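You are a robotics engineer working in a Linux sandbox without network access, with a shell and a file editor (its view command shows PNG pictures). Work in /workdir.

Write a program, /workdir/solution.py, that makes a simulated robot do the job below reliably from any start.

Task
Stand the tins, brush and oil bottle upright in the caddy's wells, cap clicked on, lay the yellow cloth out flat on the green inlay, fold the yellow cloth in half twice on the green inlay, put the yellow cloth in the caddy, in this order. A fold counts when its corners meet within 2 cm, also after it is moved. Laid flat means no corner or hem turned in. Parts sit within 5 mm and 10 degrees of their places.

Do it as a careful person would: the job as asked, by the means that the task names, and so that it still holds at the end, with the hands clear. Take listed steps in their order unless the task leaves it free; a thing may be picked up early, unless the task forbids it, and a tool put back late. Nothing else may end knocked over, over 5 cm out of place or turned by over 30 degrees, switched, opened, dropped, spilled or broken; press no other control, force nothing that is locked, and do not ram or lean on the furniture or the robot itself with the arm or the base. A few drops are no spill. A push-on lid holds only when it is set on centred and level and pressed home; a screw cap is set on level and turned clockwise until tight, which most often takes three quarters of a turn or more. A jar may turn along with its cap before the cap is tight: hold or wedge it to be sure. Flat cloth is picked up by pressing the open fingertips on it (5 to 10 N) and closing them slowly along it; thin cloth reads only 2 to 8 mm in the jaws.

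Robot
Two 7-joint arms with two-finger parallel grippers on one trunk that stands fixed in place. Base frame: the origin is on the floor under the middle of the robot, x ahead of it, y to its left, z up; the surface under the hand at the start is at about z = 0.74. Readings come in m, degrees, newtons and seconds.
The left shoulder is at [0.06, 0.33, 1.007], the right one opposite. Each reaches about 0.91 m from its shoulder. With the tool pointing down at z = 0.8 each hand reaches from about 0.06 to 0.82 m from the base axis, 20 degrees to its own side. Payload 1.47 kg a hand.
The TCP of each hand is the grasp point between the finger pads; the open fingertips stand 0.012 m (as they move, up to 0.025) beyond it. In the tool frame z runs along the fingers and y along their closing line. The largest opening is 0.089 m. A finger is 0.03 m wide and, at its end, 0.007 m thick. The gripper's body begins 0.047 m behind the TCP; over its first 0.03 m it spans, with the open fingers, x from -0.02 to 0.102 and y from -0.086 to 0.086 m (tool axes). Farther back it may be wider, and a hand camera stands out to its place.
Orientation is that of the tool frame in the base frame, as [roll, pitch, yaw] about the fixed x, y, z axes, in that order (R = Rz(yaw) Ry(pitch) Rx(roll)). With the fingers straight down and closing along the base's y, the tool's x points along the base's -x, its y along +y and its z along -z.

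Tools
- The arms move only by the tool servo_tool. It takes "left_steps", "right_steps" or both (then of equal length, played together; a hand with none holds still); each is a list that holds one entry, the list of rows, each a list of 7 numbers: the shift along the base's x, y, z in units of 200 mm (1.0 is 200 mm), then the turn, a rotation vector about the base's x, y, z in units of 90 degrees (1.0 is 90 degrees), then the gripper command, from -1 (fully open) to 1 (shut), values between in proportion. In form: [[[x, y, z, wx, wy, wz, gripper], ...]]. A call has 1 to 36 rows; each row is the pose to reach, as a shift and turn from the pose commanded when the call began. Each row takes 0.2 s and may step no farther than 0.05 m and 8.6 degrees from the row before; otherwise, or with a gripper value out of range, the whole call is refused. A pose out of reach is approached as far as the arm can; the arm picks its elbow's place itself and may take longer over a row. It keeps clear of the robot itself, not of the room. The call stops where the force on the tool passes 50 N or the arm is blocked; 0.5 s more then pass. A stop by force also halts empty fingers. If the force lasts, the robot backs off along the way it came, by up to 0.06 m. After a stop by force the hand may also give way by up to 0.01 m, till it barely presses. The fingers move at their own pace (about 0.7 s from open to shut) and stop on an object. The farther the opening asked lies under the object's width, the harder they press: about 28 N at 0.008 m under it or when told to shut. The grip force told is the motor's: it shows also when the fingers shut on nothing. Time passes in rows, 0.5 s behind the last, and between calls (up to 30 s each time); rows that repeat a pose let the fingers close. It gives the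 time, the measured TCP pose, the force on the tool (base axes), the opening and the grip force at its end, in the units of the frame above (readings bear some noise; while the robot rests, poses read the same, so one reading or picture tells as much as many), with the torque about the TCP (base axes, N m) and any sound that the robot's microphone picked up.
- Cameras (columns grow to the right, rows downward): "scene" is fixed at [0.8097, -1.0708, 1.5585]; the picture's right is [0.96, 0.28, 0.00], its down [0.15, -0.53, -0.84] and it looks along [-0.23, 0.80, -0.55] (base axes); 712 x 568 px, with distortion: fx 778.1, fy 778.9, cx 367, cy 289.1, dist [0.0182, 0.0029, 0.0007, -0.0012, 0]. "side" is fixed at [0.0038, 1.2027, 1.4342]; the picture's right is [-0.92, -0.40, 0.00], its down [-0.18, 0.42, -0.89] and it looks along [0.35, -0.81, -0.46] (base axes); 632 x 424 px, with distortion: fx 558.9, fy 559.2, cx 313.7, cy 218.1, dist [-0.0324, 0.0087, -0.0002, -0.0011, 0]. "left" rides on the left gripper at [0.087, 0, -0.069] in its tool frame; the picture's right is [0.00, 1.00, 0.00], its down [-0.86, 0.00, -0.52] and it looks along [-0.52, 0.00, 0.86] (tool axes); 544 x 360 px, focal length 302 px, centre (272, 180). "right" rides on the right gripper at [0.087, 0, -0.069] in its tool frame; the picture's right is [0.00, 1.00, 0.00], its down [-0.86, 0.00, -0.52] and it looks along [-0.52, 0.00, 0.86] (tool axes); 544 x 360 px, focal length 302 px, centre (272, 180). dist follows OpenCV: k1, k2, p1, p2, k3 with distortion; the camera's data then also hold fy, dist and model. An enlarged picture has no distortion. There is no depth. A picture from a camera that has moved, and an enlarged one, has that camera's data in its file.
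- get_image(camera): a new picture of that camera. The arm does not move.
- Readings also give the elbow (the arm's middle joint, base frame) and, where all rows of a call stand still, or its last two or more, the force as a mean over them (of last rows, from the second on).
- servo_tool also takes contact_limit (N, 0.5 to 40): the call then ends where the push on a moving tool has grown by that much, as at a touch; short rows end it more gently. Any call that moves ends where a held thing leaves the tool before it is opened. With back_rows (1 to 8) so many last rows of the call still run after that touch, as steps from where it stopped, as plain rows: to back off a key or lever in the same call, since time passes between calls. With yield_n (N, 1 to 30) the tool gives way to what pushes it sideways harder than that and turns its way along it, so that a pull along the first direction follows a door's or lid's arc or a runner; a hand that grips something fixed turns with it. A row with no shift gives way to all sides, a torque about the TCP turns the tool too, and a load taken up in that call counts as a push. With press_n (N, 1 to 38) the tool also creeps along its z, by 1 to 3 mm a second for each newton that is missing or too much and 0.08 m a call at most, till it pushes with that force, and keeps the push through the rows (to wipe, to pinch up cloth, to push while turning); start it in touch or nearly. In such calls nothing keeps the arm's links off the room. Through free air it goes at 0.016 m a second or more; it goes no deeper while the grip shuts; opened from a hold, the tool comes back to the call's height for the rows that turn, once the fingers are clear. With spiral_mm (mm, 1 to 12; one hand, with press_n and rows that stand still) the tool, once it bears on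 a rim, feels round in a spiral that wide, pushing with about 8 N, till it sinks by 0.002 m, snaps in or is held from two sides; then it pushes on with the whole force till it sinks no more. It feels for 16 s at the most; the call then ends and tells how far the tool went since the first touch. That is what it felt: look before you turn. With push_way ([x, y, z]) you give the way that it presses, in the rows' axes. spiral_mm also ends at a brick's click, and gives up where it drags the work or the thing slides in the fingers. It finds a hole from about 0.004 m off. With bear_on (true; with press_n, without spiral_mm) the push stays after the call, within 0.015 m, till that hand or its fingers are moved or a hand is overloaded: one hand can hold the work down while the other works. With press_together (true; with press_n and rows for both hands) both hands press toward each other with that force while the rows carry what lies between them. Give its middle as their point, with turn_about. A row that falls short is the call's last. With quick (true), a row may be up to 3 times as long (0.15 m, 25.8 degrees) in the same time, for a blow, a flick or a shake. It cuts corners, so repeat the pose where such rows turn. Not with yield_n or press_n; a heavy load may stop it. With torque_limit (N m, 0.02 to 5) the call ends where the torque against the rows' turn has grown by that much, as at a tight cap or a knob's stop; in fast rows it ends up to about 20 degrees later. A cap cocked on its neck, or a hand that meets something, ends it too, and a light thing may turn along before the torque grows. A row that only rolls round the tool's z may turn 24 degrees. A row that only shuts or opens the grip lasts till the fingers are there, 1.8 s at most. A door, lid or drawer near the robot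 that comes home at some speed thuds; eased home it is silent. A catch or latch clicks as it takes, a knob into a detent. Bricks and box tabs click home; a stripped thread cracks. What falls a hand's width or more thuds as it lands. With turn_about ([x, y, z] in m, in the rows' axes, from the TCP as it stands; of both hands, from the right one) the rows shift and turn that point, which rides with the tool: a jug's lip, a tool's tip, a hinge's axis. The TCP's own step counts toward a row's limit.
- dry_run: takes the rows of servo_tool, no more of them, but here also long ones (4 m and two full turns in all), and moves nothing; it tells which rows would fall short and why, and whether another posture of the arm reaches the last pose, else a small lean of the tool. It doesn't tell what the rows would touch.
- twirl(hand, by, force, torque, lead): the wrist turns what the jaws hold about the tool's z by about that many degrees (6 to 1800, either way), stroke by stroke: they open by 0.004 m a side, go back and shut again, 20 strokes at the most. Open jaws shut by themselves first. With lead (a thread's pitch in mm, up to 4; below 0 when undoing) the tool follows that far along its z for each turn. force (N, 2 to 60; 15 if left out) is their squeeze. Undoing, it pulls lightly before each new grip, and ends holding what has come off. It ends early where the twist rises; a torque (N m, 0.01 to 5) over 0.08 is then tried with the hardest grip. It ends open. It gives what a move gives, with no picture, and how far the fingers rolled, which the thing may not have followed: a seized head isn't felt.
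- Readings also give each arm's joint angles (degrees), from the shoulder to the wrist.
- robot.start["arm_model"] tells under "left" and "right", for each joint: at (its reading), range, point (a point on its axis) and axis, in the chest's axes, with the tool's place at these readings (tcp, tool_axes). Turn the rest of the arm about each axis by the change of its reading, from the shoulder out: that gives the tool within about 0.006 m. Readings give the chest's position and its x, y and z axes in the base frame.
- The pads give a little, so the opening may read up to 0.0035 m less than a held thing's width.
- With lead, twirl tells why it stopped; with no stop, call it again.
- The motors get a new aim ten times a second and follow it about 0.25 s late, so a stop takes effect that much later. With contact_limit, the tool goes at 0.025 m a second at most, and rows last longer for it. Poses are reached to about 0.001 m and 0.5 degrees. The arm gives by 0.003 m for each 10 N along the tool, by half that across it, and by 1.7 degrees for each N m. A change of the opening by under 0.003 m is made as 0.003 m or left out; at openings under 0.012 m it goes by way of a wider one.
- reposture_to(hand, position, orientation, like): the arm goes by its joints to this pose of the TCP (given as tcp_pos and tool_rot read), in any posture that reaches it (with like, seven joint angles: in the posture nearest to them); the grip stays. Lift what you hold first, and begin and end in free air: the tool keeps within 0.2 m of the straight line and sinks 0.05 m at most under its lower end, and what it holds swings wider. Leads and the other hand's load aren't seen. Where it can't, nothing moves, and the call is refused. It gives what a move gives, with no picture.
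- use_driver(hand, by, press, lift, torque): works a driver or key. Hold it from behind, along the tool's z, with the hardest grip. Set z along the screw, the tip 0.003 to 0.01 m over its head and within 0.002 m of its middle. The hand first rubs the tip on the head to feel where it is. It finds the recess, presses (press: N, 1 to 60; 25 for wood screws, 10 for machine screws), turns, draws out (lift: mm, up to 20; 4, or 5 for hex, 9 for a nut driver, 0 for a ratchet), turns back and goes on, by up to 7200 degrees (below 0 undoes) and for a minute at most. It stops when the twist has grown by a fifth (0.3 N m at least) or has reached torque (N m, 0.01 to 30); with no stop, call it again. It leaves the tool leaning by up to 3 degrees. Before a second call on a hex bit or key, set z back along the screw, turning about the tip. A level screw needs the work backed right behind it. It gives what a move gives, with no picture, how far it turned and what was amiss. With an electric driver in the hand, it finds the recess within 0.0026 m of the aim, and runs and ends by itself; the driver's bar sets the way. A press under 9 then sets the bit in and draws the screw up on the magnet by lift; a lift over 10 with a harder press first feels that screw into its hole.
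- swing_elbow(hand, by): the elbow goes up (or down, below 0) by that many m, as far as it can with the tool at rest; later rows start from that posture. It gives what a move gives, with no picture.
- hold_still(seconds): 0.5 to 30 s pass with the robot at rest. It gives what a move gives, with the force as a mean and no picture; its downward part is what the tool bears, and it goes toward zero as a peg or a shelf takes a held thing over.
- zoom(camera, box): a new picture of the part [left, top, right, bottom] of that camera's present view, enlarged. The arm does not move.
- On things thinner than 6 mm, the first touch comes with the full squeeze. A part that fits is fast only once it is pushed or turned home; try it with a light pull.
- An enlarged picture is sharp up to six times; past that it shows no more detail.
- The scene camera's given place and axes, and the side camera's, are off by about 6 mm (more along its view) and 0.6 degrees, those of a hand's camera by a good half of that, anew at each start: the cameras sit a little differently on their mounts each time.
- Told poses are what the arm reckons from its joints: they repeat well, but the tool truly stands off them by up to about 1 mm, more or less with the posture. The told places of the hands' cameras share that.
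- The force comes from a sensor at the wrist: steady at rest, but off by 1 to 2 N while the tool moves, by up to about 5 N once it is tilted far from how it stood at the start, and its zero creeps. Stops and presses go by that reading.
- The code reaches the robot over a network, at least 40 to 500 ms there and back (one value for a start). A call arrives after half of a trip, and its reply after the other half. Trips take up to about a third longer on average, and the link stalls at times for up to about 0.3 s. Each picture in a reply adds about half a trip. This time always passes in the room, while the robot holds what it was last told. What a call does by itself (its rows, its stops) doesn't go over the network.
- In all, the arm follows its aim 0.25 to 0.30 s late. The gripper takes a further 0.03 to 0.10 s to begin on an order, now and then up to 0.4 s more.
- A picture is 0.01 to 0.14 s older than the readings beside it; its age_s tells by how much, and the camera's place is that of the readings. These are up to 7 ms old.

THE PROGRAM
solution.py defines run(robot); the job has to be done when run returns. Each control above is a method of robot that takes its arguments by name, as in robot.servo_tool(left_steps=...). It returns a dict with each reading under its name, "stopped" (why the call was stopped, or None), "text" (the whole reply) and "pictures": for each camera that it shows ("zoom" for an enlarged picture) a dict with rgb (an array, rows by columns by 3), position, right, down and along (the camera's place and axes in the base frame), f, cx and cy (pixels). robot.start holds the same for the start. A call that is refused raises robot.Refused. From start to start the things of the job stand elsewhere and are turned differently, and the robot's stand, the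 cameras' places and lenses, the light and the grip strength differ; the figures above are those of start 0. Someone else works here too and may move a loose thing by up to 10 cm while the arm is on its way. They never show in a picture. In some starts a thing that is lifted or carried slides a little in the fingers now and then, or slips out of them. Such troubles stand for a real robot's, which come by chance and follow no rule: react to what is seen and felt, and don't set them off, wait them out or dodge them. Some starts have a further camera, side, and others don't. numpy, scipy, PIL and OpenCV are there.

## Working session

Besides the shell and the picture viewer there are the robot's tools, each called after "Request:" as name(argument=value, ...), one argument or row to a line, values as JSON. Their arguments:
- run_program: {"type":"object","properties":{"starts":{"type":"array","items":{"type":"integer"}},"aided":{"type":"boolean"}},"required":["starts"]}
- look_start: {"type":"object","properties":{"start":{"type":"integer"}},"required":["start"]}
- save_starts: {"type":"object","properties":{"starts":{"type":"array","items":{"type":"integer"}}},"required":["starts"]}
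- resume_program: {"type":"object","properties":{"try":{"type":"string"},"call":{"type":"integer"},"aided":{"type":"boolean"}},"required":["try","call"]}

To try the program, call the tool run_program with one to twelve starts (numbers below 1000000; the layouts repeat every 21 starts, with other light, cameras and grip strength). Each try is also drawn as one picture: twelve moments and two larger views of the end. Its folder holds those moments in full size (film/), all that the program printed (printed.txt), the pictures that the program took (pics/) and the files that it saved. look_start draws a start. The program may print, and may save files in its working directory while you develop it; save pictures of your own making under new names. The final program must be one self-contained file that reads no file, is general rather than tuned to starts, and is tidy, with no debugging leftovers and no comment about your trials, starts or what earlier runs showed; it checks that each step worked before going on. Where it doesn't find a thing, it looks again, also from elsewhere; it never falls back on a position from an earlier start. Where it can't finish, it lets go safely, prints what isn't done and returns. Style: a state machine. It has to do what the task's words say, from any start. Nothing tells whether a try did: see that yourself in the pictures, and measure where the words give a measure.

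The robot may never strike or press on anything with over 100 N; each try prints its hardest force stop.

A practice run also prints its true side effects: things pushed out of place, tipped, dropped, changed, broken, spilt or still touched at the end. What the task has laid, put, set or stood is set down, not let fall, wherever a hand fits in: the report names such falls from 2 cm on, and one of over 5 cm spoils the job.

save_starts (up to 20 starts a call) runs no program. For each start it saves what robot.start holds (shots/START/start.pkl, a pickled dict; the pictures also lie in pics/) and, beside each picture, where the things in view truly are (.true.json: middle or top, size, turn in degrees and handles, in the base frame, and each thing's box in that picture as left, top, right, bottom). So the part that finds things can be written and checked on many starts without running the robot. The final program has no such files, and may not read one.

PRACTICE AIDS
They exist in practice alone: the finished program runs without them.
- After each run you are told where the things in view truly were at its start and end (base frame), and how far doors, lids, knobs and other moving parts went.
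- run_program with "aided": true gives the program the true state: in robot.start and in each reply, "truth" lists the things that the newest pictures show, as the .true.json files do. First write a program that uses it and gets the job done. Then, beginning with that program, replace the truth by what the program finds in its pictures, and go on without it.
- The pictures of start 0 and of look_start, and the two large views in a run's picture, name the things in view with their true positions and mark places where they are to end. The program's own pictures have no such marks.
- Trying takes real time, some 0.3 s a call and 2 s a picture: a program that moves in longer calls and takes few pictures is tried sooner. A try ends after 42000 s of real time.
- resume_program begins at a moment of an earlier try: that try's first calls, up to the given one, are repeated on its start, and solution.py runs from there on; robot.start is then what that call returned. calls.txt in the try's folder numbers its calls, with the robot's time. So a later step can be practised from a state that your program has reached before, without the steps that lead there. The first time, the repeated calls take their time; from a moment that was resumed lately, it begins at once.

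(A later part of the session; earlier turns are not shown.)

```bash
cd /workdir && cat src/10_motion.py
```

```text
import collections
import contextlib
import functools
import itertools

import cv2
import numpy as np
from scipy import ndimage
from scipy.spatial.transform import Rotation

# ----------------------------------------------------------------------------
# Geometry of the robot
#
# A hand pose is the vector [x, y, z, face, lean_x, lean_y, opening]: the TCP,
# the azimuth of the camera's side of the hand, the lean of the fingers from
# straight down (degrees, toward where they point) and the jaws' opening.
# ----------------------------------------------------------------------------

HANDS = ("left", "right")
SIDE = {"left": 1, "right": -1}
SHOULDER = {h: np.array([0.06, 0.33 * SIDE[h], 1.007]) for h in HANDS}
WIDE = 0.089
PAD = 0.0147
REACH = 0.632
UP = np.array([0.0, 0.0, 1.0])
CAMERA_MOUNT = np.array([0.087, 0.0, -0.069])


class Trouble(Exception):
    """A step did not work out; the state machine decides what comes next."""


def norm(v):
    return float(np.linalg.norm(v))


def unit(v):
    v = np.asarray(v, float)
    return v / (np.linalg.norm(v) + 1e-12)


def heading(degrees):
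    return np.array([np.cos(np.radians(degrees)), np.sin(np.radians(degrees))])


def azimuth(v):
    return float(np.degrees(np.arctan2(v[1], v[0])))


def wrap(degrees, period=360.0):
    return (degrees + period / 2) % period - period / 2


def across(v):
    return np.array([-v[1], v[0]])


def at(xy, z):
    return np.array([xy[0], xy[1], z], float)


def pose(p, face=0.0, lean=(0.0, 0.0), opening=WIDE):
    """A hand pose. A single number as lean tips the fingers toward the camera's side."""
    if np.isscalar(lean):
        lean = lean * heading(face)
    return np.array([p[0], p[1], p[2], face, lean[0], lean[1], opening], float)


def moved(q, by=(0.0, 0.0, 0.0), z=None, opening=None):
    q = np.array(q, float)
    q[:3] += by
    if z is not None:
        q[2] = z
    if opening is not None:
        q[6] = opening
    return q


def lean_matrix(lean):
    return Rotation.from_rotvec([lean[1], -lean[0], 0.0], degrees=True).as_matrix()


def axes(q):
    """The tool's axes (columns) in the base frame."""
    c, s = heading(q[3])
    return lean_matrix(q[4:6]) @ np.array([[c, s, 0.0], [s, -c, 0.0], [0.0, 0.0, -1.0]])


def face_and_lean(frame, near):
    z = frame[:, 2]
    lean = unit(z[:2]) * np.degrees(np.arccos(np.clip(-z[2], -1, 1)))
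    face = azimuth(lean_matrix(lean).T @ frame[:, 0])
    return near + wrap(face - near), lean


def outward(hand, p):
    return azimuth(np.asarray(p)[:2] - SHOULDER[hand][:2])


def wrist(hand, q):
    z = axes(q)[:, 2]
    flange = q[:3] - 0.247 * z
    d = at(heading(outward(hand, flange)), -0.15)
    return flange - 0.076 * unit(d - (d @ z) * z)


def in_reach(hand, q):
    return (norm(wrist(hand, q) - SHOULDER[hand]) < REACH
            and abs(q[3] - outward(hand, q)) < 160)


def drawn_in(hand, q):
    """The pose, brought toward the shoulder as far as is needed to reach it."""
    excess = norm(wrist(hand, q) - SHOULDER[hand]) - REACH + 0.01
    return moved(q, at(-max(excess, 0) * heading(outward(hand, q)), 0))


def tip_length(opening):
    """How far the fingertips stand beyond the TCP."""
    return 0.025 - 0.0131 * ((opening - 0.017) / 0.072) ** 2


def tip_of(q):
    return q[:3] + tip_length(q[6]) * axes(q)[:, 2]


def by_tip(hand, tip, face, lean=(0.0, 0.0)):
    """The pose that has the shut fingertips at a point, leaned on away from the shoulder until it is in reach."""
    q = pose(tip, face, lean, 0.0)
    while True:
        q[:3] = tip - tip_length(0.0) * axes(q)[:, 2]
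        if norm(wrist(hand, q) - SHOULDER[hand]) < REACH - 0.004 or norm(q[4:6]) > 80:
            return q
        q[4:6] += heading(outward(hand, tip))


@functools.lru_cache(maxsize=256)
def hand_model(opening):
    """Spheres (x, y, z, radius in the tool's axes) that trace the fingers and cover the rest of the hand."""
    half, tip = opening / 2, tip_length(opening)
    parts = []
    for s in (-1, 1):
        for back, thick in ((0, 0.007), (0.011, 0.01), (0.023, 0.013), (0.036, 0.016)):
            parts += [(x, s * (half + y), tip - back, 0) for x in (-PAD, -PAD / 2, 0, PAD / 2, PAD) for y in (0, thick)]
        parts += [(0, s * (half + 0.016), tip - 0.05, 0.016), (0, s * (half + 0.026), -0.062, 0.019),
                  (0, s * 0.022, -0.077, 0.03), (0, s * 0.015, -0.115, 0.04)]
    parts += [(0, 0, -z, 0.048) for z in (0.16, 0.2, 0.24, 0.28)]
    parts += [(*CAMERA_MOUNT, 0.02), (0.06, 0, -0.1, 0.014), (-0.053, 0, -0.112, 0.03)]
    return np.array(parts)


def hand_spheres(q):
    model = hand_model(round(q[6], 3))
    return q[:3] + model[:, :3] @ axes(q).T, model[:, 3]


def lowest(q):
    centres, radii = hand_spheres(q)
    return (centres[:, 2] - radii).min()


def strain(hand, q):
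    """How awkward a pose is for the arm; infinite if it is out of reach."""
    if not in_reach(hand, q):
        return np.inf
    span = norm(wrist(hand, q) - SHOULDER[hand])
    back = -q[4:6] @ heading(outward(hand, q))
    return (max(0, span - 0.57) * 15 + max(0, 0.33 - span) * 15 + max(0, back) / 25
            + max(0, abs(q[3] - outward(hand, q)) - 120) / 40)


def pose_of(hand, p, frame, opening):
    face, lean = face_and_lean(frame, outward(hand, p))
    return pose(p, face, lean, opening)


def wrist_spheres(hand, q):
    """The wrist, with the motor that stands out to one side of it or the other."""
    w = wrist(hand, q)
    side = unit(np.cross(axes(q)[:, 2], at(heading(outward(hand, w)), -0.15)))
    return w + np.outer((-0.11, 0.0, 0.11), side), np.array([0.045, 0.055, 0.045])


def arm_spheres(hand, q):
    """The hand and the forearm, with the elbow taken to be up."""
    centres, radii = hand_spheres(q)
    w = wrist(hand, q)
    span = min(norm(w - SHOULDER[hand]), 0.645)
    along = unit(w - SHOULDER[hand])
    a = (span ** 2 + 0.298 ** 2 - 0.351 ** 2) / (2 * span)
    elbow = SHOULDER[hand] + a * along + np.sqrt(max(0.298 ** 2 - a ** 2, 0)) * unit(UP - along[2] * along)
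    forearm = np.linspace(w, elbow, 8)
    return np.vstack([centres, forearm]), np.concatenate([radii, np.full(8, 0.055)])


def gap_between(a, b):
    distance = np.linalg.norm(a[0][:, None] - b[0][None], axis=2)
    return float((distance - a[1][:, None] - b[1][None]).min())


def arms_gap(left, right):
    return gap_between(arm_spheres("left", left), arm_spheres("right", right))


def by_hand(stations):
    """A list of {hand: pose} as {hand: [poses]}."""
    return {h: [poses[h] for poses in stations] for h in stations[0]}


class Arms:
    """Moves the hands along straight pieces between poses and keeps the last readings."""

    def __init__(self, robot):
        self.robot = robot
        self.readings = robot.start
        self.snaps = 0
        self.opening = {h: 0.0 if robot.start[h + "_finger_force"] > 4 else robot.start[h + "_width"]
                        for h in HANDS}

    def call(self, name, **arguments):
        try:
            reply = getattr(self.robot, name)(**arguments)
        except self.robot.Refused as refusal:
            raise Trouble(f"{name} was refused: {refusal}") from None
        if "left_tcp_pos" in reply:
            self.readings = reply
            self.snaps += any("heard" in line and "snap" in line for line in reply["text"].splitlines())
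        return reply

    def read(self, hand, name):
        return np.array(self.readings[f"{hand}_{name}"], float)

    def width(self, hand):
        return float(self.read(hand, "width"))

    def force(self, hand):
        return self.read(hand, "wrist_force")

    def frame(self, hand):
        return Rotation.from_euler("xyz", self.read(hand, "tool_rot"), degrees=True).as_matrix()

    def pose(self, hand):
        p = self.read(hand, "tcp_pos")
        roll = self.read(hand, "joint angles")[6]
        near = azimuth(p - self.read(hand, "elbow")) + SIDE[hand] * roll
        face, lean = face_and_lean(self.frame(hand), near)
        return pose(p, face, lean, self.opening[hand])

    def rows(self, ways, step, turn):
        """Cuts the ways of one or both hands into rows that they play together."""
        last = {h: self.pose(h) for h in ways}
        rows = {h: [] for h in ways}
        for goals in zip(*ways.values()):
            count = 1
            for h, q in zip(ways, goals):
                d = q - last[h]
                count = max(count, int(np.ceil(norm(d[:3]) / step)),
                            int(np.ceil((abs(d[3]) + norm(d[4:6])) / turn)))
            for h, q in zip(ways, goals):
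                rows[h] += [last[h] + (q - last[h]) * k / count for k in range(1, count + 1)]
                last[h] = q
        return rows

    def steps(self, hand, rows):
        """The rows in the servo's units; each turn is told the way round that follows on from the last."""
        p, frame = self.read(hand, "tcp_pos"), self.frame(hand)
        steps, last = [], np.zeros(3)
        for q in rows:
            turn = Rotation.from_matrix(axes(q) @ frame.T).as_rotvec(degrees=True)
            last = min(turn, turn - 360 * unit(turn), key=lambda t: norm(t - last))
            steps.append([float(v) for v in (*(q[:3] - p) / 0.2, *last / 90, np.clip(1 - 2 * q[6] / WIDE, -1, 1))])
        return [steps]

    def move(self, ways, step=0.045, turn=7.0, **options):
        """Plays ways ({hand: [poses]}); returns why it was stopped, or None."""
        rows = self.rows(ways, step, turn)
        total, done = len(next(iter(rows.values()))), 0
        while done < total:
            count = min(36, total - done)
            for h in rows:
                start = self.pose(h)
                swing = [abs(q[3] - start[3]) + norm(q[4:6] - start[4:6]) for q in rows[h][done:done + count]]
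                count = min([count] + [max(k, 1) for k, s in enumerate(swing) if s > 125])
            part = {h: rows[h][done:done + count] for h in rows}
            reply = self.call("servo_tool", **{h + "_steps": self.steps(h, part[h]) for h in part}, **options)
            for h in part:
                self.opening[h] = part[h][-1][6]
            done += count
            if reply["stopped"]:
                return reply["stopped"]
            if done < total and any(norm(self.read(h, "tcp_pos") - part[h][-1][:3]) > 0.004 for h in part):
                if any(norm(self.read(h, "tcp_pos") - part[h][-1][:3]) > 0.03 for h in part):
                    return "fell short"
                rows, done = self.rows({h: rows[h][done:] for h in rows}, step * 1.02, turn * 1.02), 0
                total = len(next(iter(rows.values())))
        return None

    def go(self, ways, slack=0.012, **options):
        """A move through free air that has to arrive."""
        stopped = self.move(ways, **options)
        for h, way in ways.items():
            q = self.pose(h)
            if norm(q[:3] - way[-1][:3]) > slack or norm(q[3:6] - way[-1][3:6]) > 8:
                raise Trouble(f"the {h} hand did not arrive ({stopped or 'out of reach'})")

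    def can_follow(self, ways):
        """Whether the robot's own check finds all of the ways in reach."""
        for coarse in (1, 1.5, 2, 3):
            rows = self.rows(ways, 0.1 * coarse, 25 * coarse)
            if all(len(part) <= 36 for part in rows.values()):
                break
        steps = {h + "_steps": self.steps(h, part[:36]) for h, part in rows.items()}
        return "every row is in reach" in self.call("dry_run", **steps)["text"]

    def shift(self, hand, by=(0.0, 0.0, 0.0), opening=None, **options):
        return self.move({hand: [moved(self.pose(hand), by, opening=opening)]}, **options)

    def reposture(self, hand, by=(0.0, 0.0, 0.0)):
        """Goes to a plain posture with the elbow up, and shifts the hand on the way."""
        joints = self.read(hand, "joint angles")
        log('   UNWIND', hand, joints)  #DBG
        with contextlib.suppress(Trouble):
            self.call("reposture_to", hand=hand, position=(self.read(hand, "tcp_pos") + by).tolist(),
                      orientation=self.read(hand, "tool_rot").tolist(), like=[0.0, -15.0, 0.0, 115.0, 0.0, *joints[5:].tolist()])
        log('   UNWOUND', hand, self.read(hand, "joint angles"))  #DBG

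    def is_wound_up(self, hand):
        return np.abs(self.read(hand, "joint angles")[[0, 2]]).max() > 135

    def unlock(self, hand):
        """Bends an elbow that has been stretched past straight, which no straight move can do."""
        if self.read(hand, "joint angles")[3] < 25:
            self.shift(hand, 0.06 * UP, step=0.01)
            self.reposture(hand, at(-0.07 * heading(outward(hand, self.pose(hand))), 0.05))
```

```bash
cd /workdir && cat dev/f2.py; python3 dev/f2.py '078*' 2>&1 | cut -c1-260 | head -80
```

```text
"""fold 2 by layer: order outer-top, inner-top, inner-bottom, outer-bottom"""
import sys,re,glob,numpy as np
def S(v): return '['+' '.join(f'{x:4.0f}' for x in v)+']'
for pat in sys.argv[1:]:
  for d in sorted(glob.glob('/workdir/runs/'+pat),key=lambda d:int(d.split('start')[-1])):
    L=open(d+'/log.txt').read().split('\n'); on=False; c0=None; pre=None
    for l in L:
        t=l.split()
        if not t: continue
        if t[0]=='=====':
            if t[1]=='fold_cloth_again': on=True; call=t[-1]; nips=[]; P=None; pre=c0; lay=None
            if t[1]=='fold_cloth': flat=c0
        if on and t[0] in('NIP',) or on and t[0]=='PINCH' and t[1]!='0.0': nips.append(t[1]+':'+','.join(f'{1000*float(x):.0f}' for x in re.findall(r'0\.\d+',l.split('[')[1])))
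        if on and t[0]=='SLACK': nips.append('s')
        if on and t[0]=='pinched':
            P=np.array(eval(l.split('pinched')[1].split('tips')[0]),float); m=np.array(eval(l.split('tips')[1]))[:,:2].astype(float)
        if t[0]=='SHEET' and ' c ' in l:
            c0=np.array(eval(re.search(r' c (.*) pairs',l).group(1)),float)
            if on and P is not None and pre is not None:
                u=m[0]-m[1]; u/=np.linalg.norm(u); n=np.array([u[1],-u[0]]); N=(P[:,:2]-m[1])@n
                near=np.argsort(flat[:,0])[:2]   # in fold 1 the near half ends below (inner layer)
                inner=np.isin(np.arange(4),near); top=N<0
                o=[int(np.flatnonzero((inner==a)&(top==b))[0]) for a,b in ((0,1),(1,1),(1,0),(0,0))] if sum(top&inner)==1==sum(top&~inner) else None
                if o:
                    sg=np.sign(u[0]); e=c0-c0.mean(0); N0=(pre[:,:2]-m[1])@n; U0=pre[:,0]-pre[:,0].mean()
                    dm=np.linalg.norm(c0[:,None]-c0[None],axis=2).max()
                    print(d.split('/')[-1].replace('start',''),call,'LR'[int(sg<0)],'n0',S(abs(N0[o])-148.5),'u0',S(U0[o]),'n',S(abs(N[o])),'x',S(e[o,0]),'u',S(sg*e[o,1]),'z',S(c0[o,2]),f'{dm:3.0f}',' '.join(nips))
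            on=False
078_24 748 L n0 [   2    0   -2   -2] u0 [   2    0   -2    0] n [ 116  114  115  115] x [  -4   -2    6    1] u [  -9   -5    6    7] z [   0    4    0    4]  18 s 4.5:10,4
078_25 963 L n0 [   1   -6   -2   -4] u0 [   1   -5   -1    6] n [ 130  111  116  114] x [ -22    4   10    8] u [  15   -4   -8   -3] z [   3    3    5    5]  39 s s s 4.5:4,6
078_27 623 R n0 [  -0   -0   -2    2] u0 [   4   -2   -2    0] n [ 120  114  112  115] x [  -8    5   10   -8] u [   6  -12   -1    7] z [   5   10    2    1]  25 s 4.5:4,5
078_27 951 R n0 [  -4    0   -3    1] u0 [   2   -4   -0    2] n [ 120  115  115  122] x [  -6    2   12   -8] u [   8  -11   -4    6] z [   4   13    4    2]  22 4.5:4,8
078_28 552 L n0 [   4   -1    1   -5] u0 [   2    2   -2   -0] n [ 130  117  118  121] x [ -10    4   14   -7] u [  -1   -6   -5   11] z [   0    2    2    0]  26 s 4.5:4,12 s 4.5:3,4
078_29 731 L n0 [   3    1   -0   -1] u0 [   3    1   -3   -0] n [ 128  119  116  123] x [ -10    2   12   -5] u [   4   -3   -7    5] z [   2    1    0    1]  25 s 4.5:4,4
078_30 313 R n0 [   0   -2   -4   -1] u0 [   0    0   -2    1] n [ 116  114  112  114] x [  -7   -6    8    6] u [   2   -0   -2   -0] z [   0    4    0    1]  16 s 4.5:4,4
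078_30 916 R n0 [   4   -1   -3   -6] u0 [   4    1   -4   -0] n [ 117  112  115  112] x [  -3   -3    4    1] u [   2   -0   -3    2] z [   1    9    0    0]  12 4.5:11,4 4.5:4,4
078_32 392 R n0 [   3   -6    0   -3] u0 [  -2   -4    1    4] n [ 130  114  117  116] x [ -17    3    9    5] u [   8   -2   -4   -0] z [   0    2    2    2]  29 s 4.5:4,4
078_32 661 L n0 [  -2  -15    4   -9] u0 [  -4   -2    0    6] n [ 125  107  120  120] x [ -17   32   18  -32] u [  38  -30  -50   42] z [   4   15    2   -2] 104 4.5:9,11 4.5:9,10 s 4.5:4,10
078_33 457 L n0 [   0   -2   -2   -8] u0 [   0   -6    1    5] n [ 127  116  115  119] x [  -8    4   10   -6] u [  -1   -5   -4   11] z [   5    3    0    0]  21 s s s 4.5:8,4
078_33 795 R n0 [   4    0   -8   -4] u0 [   4   -4   -2    2] n [ 117  114  108  114] x [  -3   -2    7   -3] u [  -1    1   -1    1] z [   6   10    0    4]  14 s s s 4.5:7,10 4.5:4,3
078_35 453 R n0 [  -4   -6    0    2] u0 [   2   -4   -2    4] n [ 123  116  117  129] x [ -10    6   14  -10] u [   6   -6   -9    8] z [   1    3    0    0]  29 4.5:11,4 s 4.5:11,5 s 4.5:4,5
078_35 918 L n0 [   2  -10    0   -7] u0 [  -0   -0   -0    2] n [ 132  108  116  112] x [ -29    7   11   10] u [  17   -5  -11   -1] z [   5    7    0   12]  49 4.5:3,4
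```

```bash
cd /workdir && for f in dev/m1.py dev/m8.py dev/m10.py dev/m11.py dev/m16.py dev/lab2.py; do echo "## $f"; cat $f | cut -c1-240; done; cat dev/jobs.txt
```

```text
## dev/m1.py
def cs(A):
    A.call('get_image',camera='scene'); return np.array(TRUTH['yellow cloth']['own_corners'])*1000
def ft(A,z=None):
    v=np.array([[*A.force(h),*A.read(h,'ft_torque')] for h in HANDS]); return v if z is None else v-z
def show(A,z): 
    v=ft(A,z); return ' '.join(f"F{v[i,0]:.1f},{v[i,2]:.1f} Ty{v[i,4]:.3f}" for i in (0,1))
def run(robot):
    k=variant()
    J,A,F=lab(robot,(0.6981,-0.3192,0.7654,-0.04),(0.457,-0.179,0.244),[-3.92e-03,3.06e-04,1.989e-03,-2.107e-03,-3e-05,2.891e-03])
    sheet=F.look(); c=cs(A); print(c.round().astype(int).tolist(),(sheet.quad*1000).round().astype(int).tolist(),TRUTH['yellow cloth'].get('size'))
    order=[int(np.argmin(np.linalg.norm(c[:,:2]-1000*p,axis=1))) for p in sheet.quad]
    for share,w,force,n in [[(0.5,0.044,7,9),(0.3,0.044,14,9),(0.68,0.075,10,14)]][k]:
        left,right=sheet.point(share,1),sheet.point(share,0); line=unit(left-right)
        pinches={"left": Pinch(left-0.018*line,azimuth(across(line)),w),"right": Pinch(right+0.018*line,azimuth(across(line)),w)}
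        hold=next(h for _,h in F.holds_for(pinches,np.array([0.5,0]),0.1) if F.approach(h.poses))
        poses=hold.poses
        A.go({h:[moved(q,0.006*UP)] for h,q in poses.items()},step=0.012); z=ft(A); c0=cs(A)
        print('---',share,w,force,[q[3:6].round().tolist() for q in poses.values()])
        for i in range(2):
            A.move({h:[A.pose(h)]*4 for h in poses},press_n=force,push_way=DOWN); print(' press',show(A,z),[round(1000*(tip_of(A.pose(h))[2]-0.74),1) for h in HANDS])
        cuts=np.linspace(0,1,4)
        for a,b in zip(cuts,cuts[1:]):
            A.move({h:[moved(A.pose(h),opening=w*(1-s)) for s in np.linspace(a,b,n//3+1)] for h in poses},press_n=force,push_way=DOWN)
            s=show(A,z); d=(cs(A)-c0)[order,0]; print(f' w{[round(1000*A.width(h)) for h in HANDS]} L {d[1]:.0f} {-d[2]:.0f} R {d[0]:.0f} {-d[3]:.0f}',s)
        A.move({h:[moved(A.pose(h),opening=w*s) for s in np.linspace(0,1.05,8)] for h in poses},press_n=force,push_way=DOWN)
        A.move({h:[moved(A.pose(h),0.04*UP)] for h in poses})
        d=(cs(A)-c0)[order,0]; print(f' undone L {d[1]:.0f} {-d[2]:.0f} R {d[0]:.0f} {-d[3]:.0f}')
    F.look()
## dev/m8.py
def edge_on(F,tag):
    F.eyes.look('scene'); c=np.array(TRUTH['yellow cloth']['own_corners']).mean(0); F.scout.park('left')
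    target=c+(0,-0.07,0)
    q=viewing(target,0.17,180,20); q=pose(target+(-0.03,0,0.085),170,-25); 
    for face,lean,off in ((150,-28,(-0.03,0.02,0.075)),):
        q=pose(target+off,face,lean); F.scout.travel({'right':q},0.03); v=F.eyes.look('right')
        z=F.eyes.zoom('right',v,np.array([c+(0,0.025,0.015),c+(0,-0.165,-0.005),c+(0.02,0,0.02),c+(-0.01,-0.16,0)]))
        im=np.ascontiguousarray(z.rgb[...,::-1])
        for p in TRUTH['yellow cloth']['own_corners']: cv2.circle(im,tuple(int(x) for x in z.project(np.array(p))),2,(255,0,255),1)
        cv2.imwrite(tag+'.png',np.hstack([v.rgb[...,::-1],cv2.resize(im,None,fx=360/im.shape[0],fy=360/im.shape[0])]))
        cv2.imwrite(tag+'z.png',im); log('REL',TRUTH['yellow cloth']['top_z'])
def run(robot):
    v=job(); J,A,F=lab(robot,*SETUPS[v['s']]); edge_on(F,'edge')
## dev/m10.py
P=dict(off=0.003,afar=0.04,w2=0.07,stroke=0.0,lev=0.008,back=15,wide=0.02)
def fold_second(self, sheet):
    near, y = self.inlay.near, self.inlay.right + 0.29
    far_end, near_end = sheet.point(1, 0.5), sheet.point(0, 0.5)
    line = unit(far_end - near_end); off=P['off']*across(line)
    hold = self.take_line(far_end - P['afar'] * line+off, near_end + 0.018 * line+off, P['w2'], 10, np.array([near - 0.01, y]), 0.16)
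    for height in (0.16, 0.05):
        self.carry([hold.at((near - 0.09, y), height, back=15)] * 2, step=0.025)
    self.carry([hold.at((near + x, y), height, back=15) for x, height in ((0.01, 0.036), (0.094, 0.025), (0.139, 0.02))], step=0.02)
    logcloth2(self, 'straight')
    centre, bend = np.array([near + 0.075, y - 0.165]), []
    for line in range(90, 0, -10):
        poses = hold.at(centre + 0.165 * heading(line) + 0.07 * heading(line - 90), 0.02, line, back=15)
        if bend and (norm(poses["left"][4:6]) > 26 or arms_gap(*poses.values()) < 0.012): break
        bend, onward = bend + [poses], heading(line - 90)
    self.carry(bend + [self.lowered(bend[-1], 0.008)], step=0.02)
    logcloth2(self, 'laid')
def release(F):
    A=F.arms; tips={h:tip_of(A.pose(h)) for h in HANDS}; line=unit((tips['left']-tips['right'])[:2]); F.ridge=((tips['left']+tips['right'])[:2]/2-0.0*line,across(line))
    A.move({h:[moved(A.pose(h),opening=P['wide'])]*2 for h in HANDS})
    A.move({h:[moved(A.pose(h),-0.06*axes(A.pose(h))[:,2])] for h in HANDS},step=0.015)
def edge_on(F,tag):
    F.eyes.look('scene'); c=np.array(TRUTH['yellow cloth']['own_corners']).mean(0); F.scout.park('left')
    m=np.array(TRUTH['yellow cloth']['centre']); m[2]=0.745; ims=[]
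    for face in (P.get('f1',-140),P.get('f2',130)):
        F.scout.travel({'right':viewing(m,0.26,face,45)},0.05); v=F.eyes.look('right')
        z=F.eyes.zoom('right',v,np.array([m+(a,b,0.01) for a in (-0.1,0.1) for b in (-0.1,0.1)]))
        im=np.ascontiguousarray(z.rgb[::-1,::-1,::-1]); ims.append(cv2.resize(im,(900,int(900*im.shape[0]/im.shape[1]))))
    cv2.imwrite(tag+'.png',np.vstack(ims)); log('REL',TRUTH['yellow cloth']['top_z'])
Folder.fold_second=fold_second
def run(robot):
    v=job(); P.update(v); log('JOB',v)
    J,A,F=lab(robot,*SETUPS[v['s']]); A.opening={h:0.0 if A.width(h)<0.015 else A.width(h) for h in HANDS}
    for step in v['do']:
        if step=='b': A.move({'left':[moved(A.pose('left'),(-0.06,0.03,0.01))]*2})
        if step=='u':
            log(A.read('left','joint angles'),robot.start.get('arm_model')); q=moved(A.pose('left'),(-0.06,0.03,0.06))
            r=A.call('reposture_to',hand='left',position=q[:3].tolist(),orientation=A.read('left','tool_rot').tolist(),like=[float(a) for a in A.read('left','joint angles')*[1,1,1,0,1,1,1]+[0,0,0,120,0,0,0]]); log(r['text'])
        if step=='l': sheet=F.look()
        if step=='2': F.fold_second(sheet)
        if step=='o': release(F)
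        if step=='e': edge_on(F,'edge')
        if step=='g': regrasp(F,sheet)
        if step=='t': log('tray',F.in_tray() is not None)
## dev/m11.py
P=dict(off=0.003,afar=0.04,w2=0.07,tip=15,wide=0.02,depth=0.035,w=0.045,f=10,lev=0.008)
def fold_second(self, sheet):
    near, y = self.inlay.near, self.inlay.right + 0.24
    far_end, near_end = sheet.point(1, 0.5), sheet.point(0, 0.5)
    line = unit(far_end - near_end); off=P['off']*across(line)
    hold = self.take_line(far_end - P['afar'] * line+off, near_end + 0.018 * line+off, P['w2'], 10, np.array([near - 0.01, y]), 0.16)
    for height in (0.16, 0.05):
        self.carry([hold.at((near - 0.09, y), height, back=15)] * 2, step=0.025)
    way=[hold.at((near + x, y), height, back=15) for x, height in ((0.01, 0.036), (0.094, 0.025), (0.155, 0.02))]
    self.carry(way+[self.lowered(way[-1], 0.008)], step=0.02)
    logcloth2(self, 'straight')
def release(F,hands=HANDS):
    A=F.arms
    if P['tip']!=15:
        qs={h:A.pose(h) for h in hands}
        A.move({h:[resting(h,by_tip(h,tip_of(q),q[3],q[4:6]+(15-P['tip'],0)),F.room.table+P['lev'])]*4 for h,q in qs.items()})
    A.move({h:[moved(A.pose(h),opening=P['wide'])]*2 for h in hands})
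    A.move({h:[moved(A.pose(h),0.05*UP)] for h in hands},step=0.015)
def edge_on(F,tag,sheet):
    F.scout.park('left'); m=at(sheet.point(1,0.2),0.745)
    F.scout.travel({'right':viewing(m,0.2,-90,58)},0.04); v=F.eyes.look('right')
    z=F.eyes.zoom('right',v,np.array([m+(a,b,c) for a in (-0.09,0.03) for b in (-0.045,0.16) for c in (-0.005,0.025)]))
    im=np.ascontiguousarray(z.rgb[::-1,::-1,::-1]); cv2.imwrite(tag+'.png',cv2.resize(im,(900,int(900*im.shape[0]/im.shape[1])))); log('REL',TRUTH['yellow cloth']['top_z'])
def spread_of(F,tag):
    F.arms.call('get_image',camera='scene'); c=np.array(TRUTH['yellow cloth']['own_corners'])*1000
    log('RES',tag,(c-c.mean(0)).round().astype(int).tolist(),'MAX',round(np.linalg.norm(c[:,None]-c[None],axis=2).max()),'w',F.arms.width('right'),'top',TRUTH['yellow cloth']['top_z'])
def regrasp(F,sheet):
    A=F.arms; table=F.room.table; F.scout.park('left')
    spine=sheet.point(1,0.5); way=unit(sheet.point(0,0.5)-spine); w=P['w']
    _,q=F.stances('right',Pinch(spine+(P['depth']-w/2)*way,azimuth(way),w),-90)[0]
    spread_of(F,'before')
    F.approach({'right':q}); F.pinch({'right':q},P['f'],at(way*w/2,0),0.012); spread_of(F,'pinched')
    F.carry([{'right':by_tip('right',at(spine+(P['depth']+d)*way,table+z),q[3],q[4:6])} for d,z in ((-0.005,0.06),(-0.04,0.06),(-0.06,0.025),(-0.065,0.012))],step=0.015)
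    spread_of(F,'hauled'); release(F,['right'])
Folder.fold_second=fold_second
def run(robot):
    v=job(); P.update(v); log('JOB',v)
    J,A,F=lab(robot,*SETUPS[v['s']]); A.opening={h:0.0 if A.width(h)<0.015 else A.width(h) for h in HANDS}; n=0
    for step in v['do']:
        if isinstance(step,dict): P.update(step); log('RES',step)
        if step=='l': sheet=F.look()
        if step=='2': F.fold_second(sheet)
        if step=='o': release(F)
        if step=='e': edge_on(F,f'edge{n}',sheet); n+=1
        if step=='g': regrasp(F,sheet)
        if step=='t': log('tray',F.in_tray() is not None)
def film(F,sheet,tag):
    A=F.arms; table=F.room.table; h='left'
    spine=sheet.point(1,0.1); way=unit(sheet.point(0,0.1)-spine); w=P['w']
    q=pinching(Pinch(spine+(P['depth']-w/2)*way,azimuth(way),w),table,azimuth(way)%360-90,0)
    spread_of(F,'before'); m=at(sheet.point(1,0.0),0.748)
    F.scout.travel({'right':viewing(m,0.25,-90,60)},0.04); v=F.eyes.look('right'); ims=[]
    def shot():
        z=F.eyes.zoom('right',v,np.array([m+(a,0,c) for a in (-0.06,0.025) for c in (-0.012,0.032)]))
        im=cv2.resize(np.ascontiguousarray(z.rgb[::-1,::-1,::-1]),(480,280)); cv2.putText(im,f"{A.width(h)*1000:.1f} {A.pose(h)[4]:.1f}",(5,20),0,0.6,(255,255,255),1); ims.append(im)
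    F.approach({h:q}); shot(); reading=F.press({h:q},P['f']); shot()
    q=A.pose(h); tilt0=q[4:6]@way; H=(w+0.007)*np.sin(np.radians(tilt0)); log('RES tilt',tilt0,H)
    inner=tip_of(q)[:2]+way*w/2
    for o in P.get('steps',(0.036,0.028,0.02,0.013,0.0)):
        q=A.pose(h); t=np.degrees(np.arcsin(min(0.4,H/(o+0.007)))) if P.get('prog') else tilt0
        n=moved(q,opening=o); n[4:6]+=(t-q[4:6]@way)*way
        n[:2]+=inner-way*o/2-tip_of(n)[:2]
        A.move({h:[q+(n-q)*k for k in (0.5,1,1)]},press_n=reading,push_way=DOWN); shot()
    A.move({h:[A.pose(h)]*3},press_n=3,push_way=DOWN)
    A.move({h:[moved(A.pose(h),0.012*UP)]},step=0.005); shot()
    A.move({h:[moved(A.pose(h),at(-0.02*way,0.02))]},step=0.01); shot(); spread_of(F,'lifted')
    while len(ims)%3: ims.append(ims[0]*0)
    cv2.imwrite(tag+'.png',np.vstack([np.hstack(ims[k:k+3]) for k in range(0,len(ims),3)]))
_run=run
def run(robot):
    v=job(); P.update(v); log('JOB',v)
    J,A,F=lab(robot,*SETUPS[v['s']]); A.opening={h:0.0 if A.width(h)<0.015 else A.width(h) for h in HANDS}; n=0
    for step in v['do']:
        if isinstance(step,dict): P.update(step); log('RES',step)
        if step=='l': sheet=F.look()
        if step=='2': F.fold_second(sheet)
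        if step=='o': release(F)
        if step=='e': edge_on(F,f'edge{n}',sheet); n+=1
        if step=='f': film(F,sheet,f'pinch{n}'); n+=1
        if step=='g': regrasp(F,sheet)
## dev/m16.py
def cs(F):
    F.arms.call('get_image',camera='scene'); return np.array(TRUTH['yellow cloth']['own_corners'])*1000
def true_sheet(F):
    c=cs(F)/1000; t=TRUTH['yellow cloth']; near=c.mean(0)[:2]; line=unit(across(c[0,:2]+c[3,:2]-c[1,:2]-c[2,:2])); line*=np.sign(line[0])
    return near,line
def fold2(F,v):
    A=F.arms; near,y=F.inlay.near,F.inlay.right+0.23; table=F.room.table
    if v.get('look'):
        S=F.look(); a,b=S.point(1,0.5),S.point(0,0.5); line=unit(a-b); mid=b
    else:
        F.scout.park('left'); mid,line=true_sheet(F); mid=mid-0.002*line+v.get('dy',-0.002)*across(line)
    off=v.get('aim',0.003)*across(line); way=azimuth(across(line))
    pinches={'left':Pinch(mid+off+(0.208-v.get('afar',0.04))*line,way,v.get('wf',v.get('w',0.07))),'right':Pinch(mid+off+v.get('anear',0.018)*line,way,v.get('w',0.07))}
    xy=np.array([near-0.01,y])
    for _,hold in F.holds_for(pinches,xy,0.16):
        if F.approach(hold.poses,hold.lifting(xy,0.16)): break
    c0=cs(F); poses=hold.poses; log('TRY',[q[3:6].round().tolist() for q in poses.values()])
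    def res(tag):
        d=cs(F)-c0; log('   RES',tag,[A.width(h) for h in HANDS],[float(A.read(h,'finger_force')) for h in HANDS],'dy R(low,top) L(low,top)',d[[0,3,1,2],1].round().astype(int).tolist(),'dx',d[[0,3,1,2],0].round().astype(int).tolist())
    reading=F.press(poses,v.get('f',5))
    def to(o,n,**k):
        A.move({h:[moved(A.pose(h),opening=A.opening[h]+(o-A.opening[h])*k/n) for k in (*range(1,n+1),n)] for h in HANDS},**k)
    P=dict(press_n=reading,push_way=DOWN)
    to(0.02,v.get('rows',7),**P); res('20')
    for o,up in v.get('shut',((0.0,0),)):
        if up: A.move({h:[moved(A.pose(h),up*UP)] for h in HANDS}); to(o,2)
        else: to(o,2,**P)
        res(o)
    for _ in range(v.get('regrips',3)):
        slack=[h for h in HANDS if A.read(h,'finger_force')<16]
        if slack: A.move({h:[moved(A.pose(h),opening=o) for o in (0.007,0,0)] for h in slack}); res('regrip')
    A.go({h:[moved(A.pose(h),z*UP) for z in (0.01,0.025)] for h in HANDS}); res('lift'); shot(F,'lift',at(mid+(0.02,0),0.76),0.08)
    F.carry([hold.at(hold.middle,0.16,hold.line)]+hold.lifting(xy,0.16)[1:],step=0.025); shot(F,'hung')
    back=v.get('back',15)
    for height in (0.16,0.05): F.carry([hold.at((near-0.09,y),height,back=back)]*2,step=0.025)
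    way=[hold.at((near+x,y),height,back=back) for x,height in ((0.01,0.036),(0.094,0.025),(0.145,0.02))]
    F.carry(way+[F.lowered(way[-1],0.008)],step=0.02)
    F.let_go(HANDS,table+0.01); F.scout.park(*HANDS); shot(F,'free',cs(F).mean(0)/1000+(0.04,0.04,0),0.09)
def run(robot):
    v,J,A,F=lab2(robot); fold2(F,v)
def stow2(F,v):
    sheet=F.look(); F.scout.park('left'); A=F.arms
    spine,way=sheet.spine; w=v.get('sw',0.045); depth=v.get('depth',0.035)
    pinch=Pinch(spine+(depth-w/2)*way,azimuth(way),w)
    path=F.towing(spine+depth*way,way)
    for _,q in F.stances("right",pinch,path[-1][1])[:6]:
        stations=[{"right":by_tip("right",tip,q[3]+turn,(1-k/len(path))*q[4:6])} for k,(tip,turn) in enumerate(path)]
        if F.approach({"right":q},stations[2::3]+stations[-1:]): break
    F.pinch({"right":q},v.get('sf',5),{"right":way},0.012)
    def sh(tag): shot(F,tag,(cs(F).mean(0)/1000+tip_of(A.pose('right')))/2,0.13)
    sh('spine')
    for a,b in ((0,8),(8,16),(16,24),(24,99)): F.carry(stations[a:b],step=0.02); sh(f'tow{a}')
    F.let_go(["right"],F.room.caddy.tray()[2]+0.01); log('RES tray',F.in_tray() is not None); sh('end')
def run(robot):
    v,J,A,F=lab2(robot)
    if '2' in v['do']: fold2(F,v)
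    if 's' in v['do']: stow2(F,v)
## dev/lab2.py
import re as _re
def job():
    import fcntl
    with open('/workdir/dev/variant.txt','r+') as f:
        fcntl.flock(f,fcntl.LOCK_EX); done=f.read().split()
        jobs=[eval(l) for l in open('/workdir/dev/jobs.txt').read().strip().split('\n')]
        for k,v in enumerate(jobs):
            if str(k) not in done: f.write(f' {k}'); return v
def nums(s): return [float(x) for x in _re.findall(r'-?\d+\.\d*(?:e[-+]?\d+)?',s)]
def setup(run):
    T=open(f'/workdir/runs/{run}/log.txt').read()
    v=nums(_re.search(r'   inlay (.*)',T).group(1))
    r=nums([l for l in _re.findall(r'   caddy \[[^]]*\][^[]*\[[^]]*\]',T) if not l.endswith('[]')][-1])
    return v[:3],v[3:7],v[7:13],r[5:11]
def fits(v):
    C={int(l.split()[0][1:]):l for l in open(f"/workdir/runs/{v['run']}/log.txt") if l.startswith('#')}
    m=_re.search(r't=([\d.]+)',C[v['call']]); return abs(float(m.group(1))-_START['time_s'])<0.25
def lab2(robot):
    global _START; _START=robot.start
    v=job(); log('JOB',v); inlay,caddy,left,right=setup(v.get('base',v['run']))
    log('   inlay',*inlay,0,caddy[:3],caddy[3],left); log('   caddy',caddy[:3],caddy[3],1.0,right)
    truth0(robot); J=Job(robot); A=J.arms
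    J.room.stowed=list(PARTS); J.room.set_caddy(Caddy(caddy[:3],caddy[3])); J.room.table=caddy[2]-0.026
    J.folder.inlay=Inlay(*inlay,np.zeros((0,3))); J.scout.eyes.correction.update(left=np.array(left),right=np.array(right))
    A.opening={h:0.0 if A.width(h)<0.013 and A.read(h,'finger_force')>3 else A.width(h) for h in HANDS}
    return v,J,A,J.folder
def shot(F,tag,p=None,size=0.17):
    V=F.eyes.look('scene'); p=np.mean([tip_of(F.arms.pose(h)) for h in HANDS],0)-0.04*UP if p is None else p
    Z=F.eyes.zoom('scene',V,p+size*np.vstack([np.eye(3),-np.eye(3)])); cv2.imwrite(f's{_N[0]:03d}_{tag}.png',Z.rgb[...,::-1])
    c=np.array(TRUTH['yellow cloth']['own_corners'])*1000; d=np.linalg.norm(c[:,None]-c[None],axis=2)
    log('   SHOT',tag,(c-c.mean(0)).round().astype(int).tolist(),'max',round(d.max()),'w',[F.arms.width(h) for h in HANDS])
dict(run='061_start7',call=435,trials=[(0.086,0),(0.086,-0.003),(0.049,0),(0.049,-0.003),(0.064,0),(0.064,-0.003),(0.075,0),(0.075,-0.003),(0.056,0,20),(0.056,-0.003,20),(0.040,0),(0.040,-0.003)])
```

```bash
cd /workdir && cat src/20_camera.py | sed -n 1,209p; cat dev/m17.py | cut -c1-220
```

```text
# ----------------------------------------------------------------------------
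# Pictures
# ----------------------------------------------------------------------------

class View:
    """A picture together with the place of its camera."""

    def __init__(self, picture, tool=None, correction=None, grey=None):
        self.rgb = np.ascontiguousarray(picture["rgb"])
        self.grey = usual_grey(self.rgb) if grey is None else grey
        self.position = np.array(picture["position"], float)
        self.axes = np.array([picture["right"], picture["down"], picture["along"]], float).T
        self.focal = np.array([picture["f"], picture.get("fy", picture["f"])], float)
        self.centre = np.array([picture["cx"], picture["cy"]], float) - 0.5
        self.distortion = np.array(picture.get("dist", np.zeros(5)), float)
        self.tool = tool
        self.told = self.position, self.axes
        if correction is not None:
            self.correct(correction)

    def correct(self, correction):
        """Applies a shift and a turn, both in the camera's own axes, to its told place."""
        position, frame = self.told
        self.position = position + frame @ correction[:3]
        self.axes = frame @ Rotation.from_rotvec(correction[3:6]).as_matrix()

    def project(self, points):
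        local = (np.asarray(points, float) - self.position) @ self.axes
        xy = local[..., :2] / np.maximum(local[..., 2:], 1e-4)
        if self.distortion.any():
            k1, k2, p1, p2, k3 = self.distortion
            x, y = np.clip(xy[..., 0], -1.2, 1.2), np.clip(xy[..., 1], -1.2, 1.2)
            r2 = x * x + y * y
            radial = 1 + r2 * (k1 + r2 * (k2 + r2 * k3))
            xy = np.stack([x * radial + 2 * p1 * x * y + p2 * (r2 + 2 * x * x),
                           y * radial + p1 * (r2 + 2 * y * y) + 2 * p2 * x * y], -1)
        return xy * self.focal + self.centre

    def rays(self, pixels):
        xy = (np.asarray(pixels, float) - self.centre) / self.focal
        if self.distortion.any():
            xy = cv2.undistortPoints(xy.reshape(-1, 1, 2), np.eye(3), self.distortion).reshape(xy.shape)
        return np.concatenate([xy, np.ones_like(xy[..., :1])], -1) @ self.axes.T

    def on_level(self, pixels, z):
        """Where the pixels' rays meet the height z."""
        rays = self.rays(pixels)
        return self.position + rays * ((z - self.position[2]) / np.minimum(rays[..., 2:], -1e-3))

    def shows(self, points, margin=0):
        u = self.project(points)
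        height, width = self.rgb.shape[:2]
        return ((u[..., 0] > margin) & (u[..., 0] < width - 1 - margin)
                & (u[..., 1] > margin) & (u[..., 1] < height - 1 - margin))

    def sees(self, points):
        """Which points are in the picture and not behind the camera's own fingers."""
        return self.shows(points, 3) & (self.sample(self.clear, points) > 0.99)

    def sample(self, image, points):
        """The values of an image of this view's size where the points appear."""
        u = np.clip(self.project(points), -9, 9999).astype(np.float32)
        if u.ndim == 2:
            u = np.vstack([u, [(0, 0)]]).astype(np.float32)[None]
            return cv2.remap(image, u, None, cv2.INTER_LINEAR)[0, :-1]
        return cv2.remap(image, u, None, cv2.INTER_LINEAR)

    def tones(self):
        return cv2.GaussianBlur(self.rgb.astype(np.float32), (0, 0), 0.9) / np.float32(self.rgb.mean() + 10)

    def colours(self):
        """How far each pixel is of each named colour (0 to 1), with the table's colour taken as grey."""
        r, g, b, light = shares(self.rgb * (100 / self.grey))
        light = light / 100
        plain = ramp(np.abs(r - g), 0.07, 0.04) * ramp(np.abs(r - b - 0.02), 0.1, 0.06)
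        maps = {"red": ramp(r - g, 0.15, 0.25),
                "yellow": ramp(r - b, 0.1, 0.2) * ramp(r - g, 0.22, 0.16) * ramp(r - g, -0.02, 0.03),
                "cream": plain * ramp(light + 8 * (r - b), 1.45, 1.95),
                "black": plain * ramp(light, 0.75, 0.5),
                "steel": plain * ramp(light, 0.5, 0.8),
                "tan": ramp(r - b, 0.05, 0.1) * ramp(r - b, 0.28, 0.22) * ramp(r - g, 0.0, 0.03),
                "blue": ramp(b - r, 0.12, 0.2) * ramp(b - g, 0.05, 0.11),
                "teal": ramp(b - r, 0.06, 0.11) * ramp(g - r, 0.04, 0.08) * ramp(b - g, 0.08, 0.05),
                "green": ramp(g - r, 0.03, 0.08) * ramp(g - b, 0.015, 0.045)}
        return {name: (image * self.clear).astype(np.float32) for name, image in maps.items()}

    def clear(self):
        """1 in the picture, but 0 where a hand camera's own fingers may hide the room."""
        mask = np.zeros(self.rgb.shape[:2], np.uint8)
        if self.tool is not None:
            half, tip = self.tool[6] / 2, tip_length(self.tool[6])
            for s in (-1, 1):
                for ys, zs in (((half - 0.003, half + 0.014), (tip + 0.002, -0.03)),
                               ((half - 0.003, half + 0.035), (tip - 0.036, -0.055))):
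                    box = np.array([(x, s * y, z) for x in (-0.018, 0.018) for y in ys for z in zs])
                    u = self.project(self.tool[:3] + box @ axes(self.tool).T)
                    cv2.fillConvexPoly(mask, cv2.convexHull(np.round(u).astype(np.int32)), 1)
        return 1 - cv2.dilate(mask, disc(1)).astype(np.float32)


class Plan:
    """A level grid on the table onto which pictures are laid; its rows run along x, its columns along y."""

    def __init__(self, low, high, cell):
        self.low, self.cell = np.array(low, float), cell
        self.shape = tuple(np.round((np.array(high) - self.low) / cell).astype(int))

    def points(self, z):
        i, j = np.indices(self.shape)
        return np.stack([self.low[0] + i * self.cell, self.low[1] + j * self.cell, np.full(self.shape, z)], -1)

    def place(self, index):
        return self.low + np.asarray(index, float) * self.cell

    def index(self, xy):
        return (np.asarray(xy, float)[..., :2] - self.low) / self.cell

    def value(self, image, xy):
        index = np.moveaxis(np.atleast_2d(self.index(xy)), -1, 0)
        return ndimage.map_coordinates(np.asarray(image, np.float32), index, order=1)

    def lay(self, view, z):
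        """The picture laid onto the height z, and where it is valid."""
        points = self.points(z)
        return view.sample(view.rgb, points), view.sees(points)


class Eyes:
    """Takes pictures, with each camera's mounting error taken out as far as it is known."""

    def __init__(self, arms):
        self.arms = arms
        self.correction = {}
        self.grey = {}

    def view(self, camera, picture):
        tool = moved(self.arms.pose(camera), opening=self.arms.width(camera)) if camera in HANDS else None
        return View(picture, tool, self.correction.get(camera), self.grey.get(camera))

    def look(self, camera):
        return self.view(camera, self.arms.call("get_image", camera=camera)["pictures"][camera])

    def zoom(self, camera, whole, points):
        """An enlarged picture of the part of the view `whole` that holds the points."""
        height, width = whole.rgb.shape[:2]
        u = whole.project(points)
        size = np.clip(max(np.ptp(u[:, 0]) / width, np.ptp(u[:, 1]) / height), 1 / 6, 1)
        half = size * np.array([width, height]) / 2
        middle = np.clip((u.min(0) + u.max(0)) / 2, half, np.array([width, height]) - half)
        box = [int(round(v)) for v in (*(middle - half), *(middle + half))]
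        return self.view(camera, self.arms.call("zoom", camera=camera, box=box)["pictures"]["zoom"])


def viewing(target, distance, face=0.0, slant=0.0, opening=WIDE):
    """The hand pose whose camera looks at the target; with no slant it looks straight down,
    with a positive one it stands off to the camera's side of the hand."""
    q = pose((0, 0, 0), face, 31.1 - slant, opening)
    frame = axes(q)
    along = frame @ np.array([-0.517, 0.0, 0.856])
    q[:3] = np.asarray(target, float) - distance * along - frame @ CAMERA_MOUNT
    return q


def shares(rgb, blur=0.8):
    """Each colour's share of a pixel's brightness, and that brightness."""
    image = cv2.GaussianBlur(rgb.astype(np.float32), (0, 0), blur) if blur else rgb.astype(np.float32)
    total = image.sum(-1) + 6
    return image[..., 0] / total, image[..., 1] / total, image[..., 2] / total, total / 3


def ramp(x, low, high):
    return np.clip((x - low) / (high - low), 0, 1)


def usual_grey(rgb):
    """The middle colour of a picture's paler, nearly colourless pixels."""
    r, g, b, light = shares(rgb)
    tint = np.abs(r - g) + np.abs(b - g) + (light < np.percentile(light, 30))
    return np.maximum(np.median(rgb[tint <= np.percentile(tint, 25)], axis=0), 1.0)


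def pieces(mask, least=1):
    """The connected pieces of a mask, largest first."""
    count, labels, stats, _ = cv2.connectedComponentsWithStats(mask.astype(np.uint8))
    order = sorted(range(1, count), key=lambda k: -stats[k, cv2.CC_STAT_AREA])
    return [labels == k for k in order[:12] if stats[k, cv2.CC_STAT_AREA] >= least]


def disc(radius):
    return cv2.getStructuringElement(cv2.MORPH_ELLIPSE, (2 * radius + 1, 2 * radius + 1))


def opened(mask, radius):
    return cv2.morphologyEx(mask.astype(np.uint8), cv2.MORPH_OPEN, disc(radius)) > 0


def closed(mask, radius):
    return cv2.morphologyEx(mask.astype(np.uint8), cv2.MORPH_CLOSE, disc(radius)) > 0


def outline(mask):
    """The outer border of a mask as (row, column) points."""
    borders, _ = cv2.findContours(mask.astype(np.uint8), cv2.RETR_EXTERNAL, cv2.CHAIN_APPROX_NONE)
    return max(borders, key=len)[:, 0, ::-1].astype(float)
def iron(F,v,f=8,secs=2,dx=0.006,dy=0.006,stroke=None,face=45,lean=0):
    A=F.arms; c=cs(F)/1000; p=c[np.argmax(c[:,2]),:2]+(dx,dy); table=F.room.table
    q=resting('right',by_tip('right',at(p,table),face,lean*heading(face)),table)
    F.scout.travel({'right':moved(q,0.04*UP)},height=0.03 if norm(A.pose('right')[:2]-q[:2])<0.08 else 0.11)
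    log('TRY',f,secs,dx,dy,stroke,lean)
    reading=F.press({'right':moved(q,0.004*UP)},f)
    A.move({'right':[A.pose('right')]*int(secs*5)},press_n=reading,push_way=DOWN); shot(F,'press',at(p,0.75),0.05)
    if stroke: A.move({'right':[moved(A.pose('right'),at(stroke,0))]*2},step=0.003,press_n=reading,push_way=DOWN)
    A.move({'right':[moved(A.pose('right'),0.04*UP)]*3}); shot(F,'after',at(p,0.75),0.05)
def run(robot):
    v,J,A,F=lab2(robot)
    for t in v['tests']: iron(F,v,**t)
```

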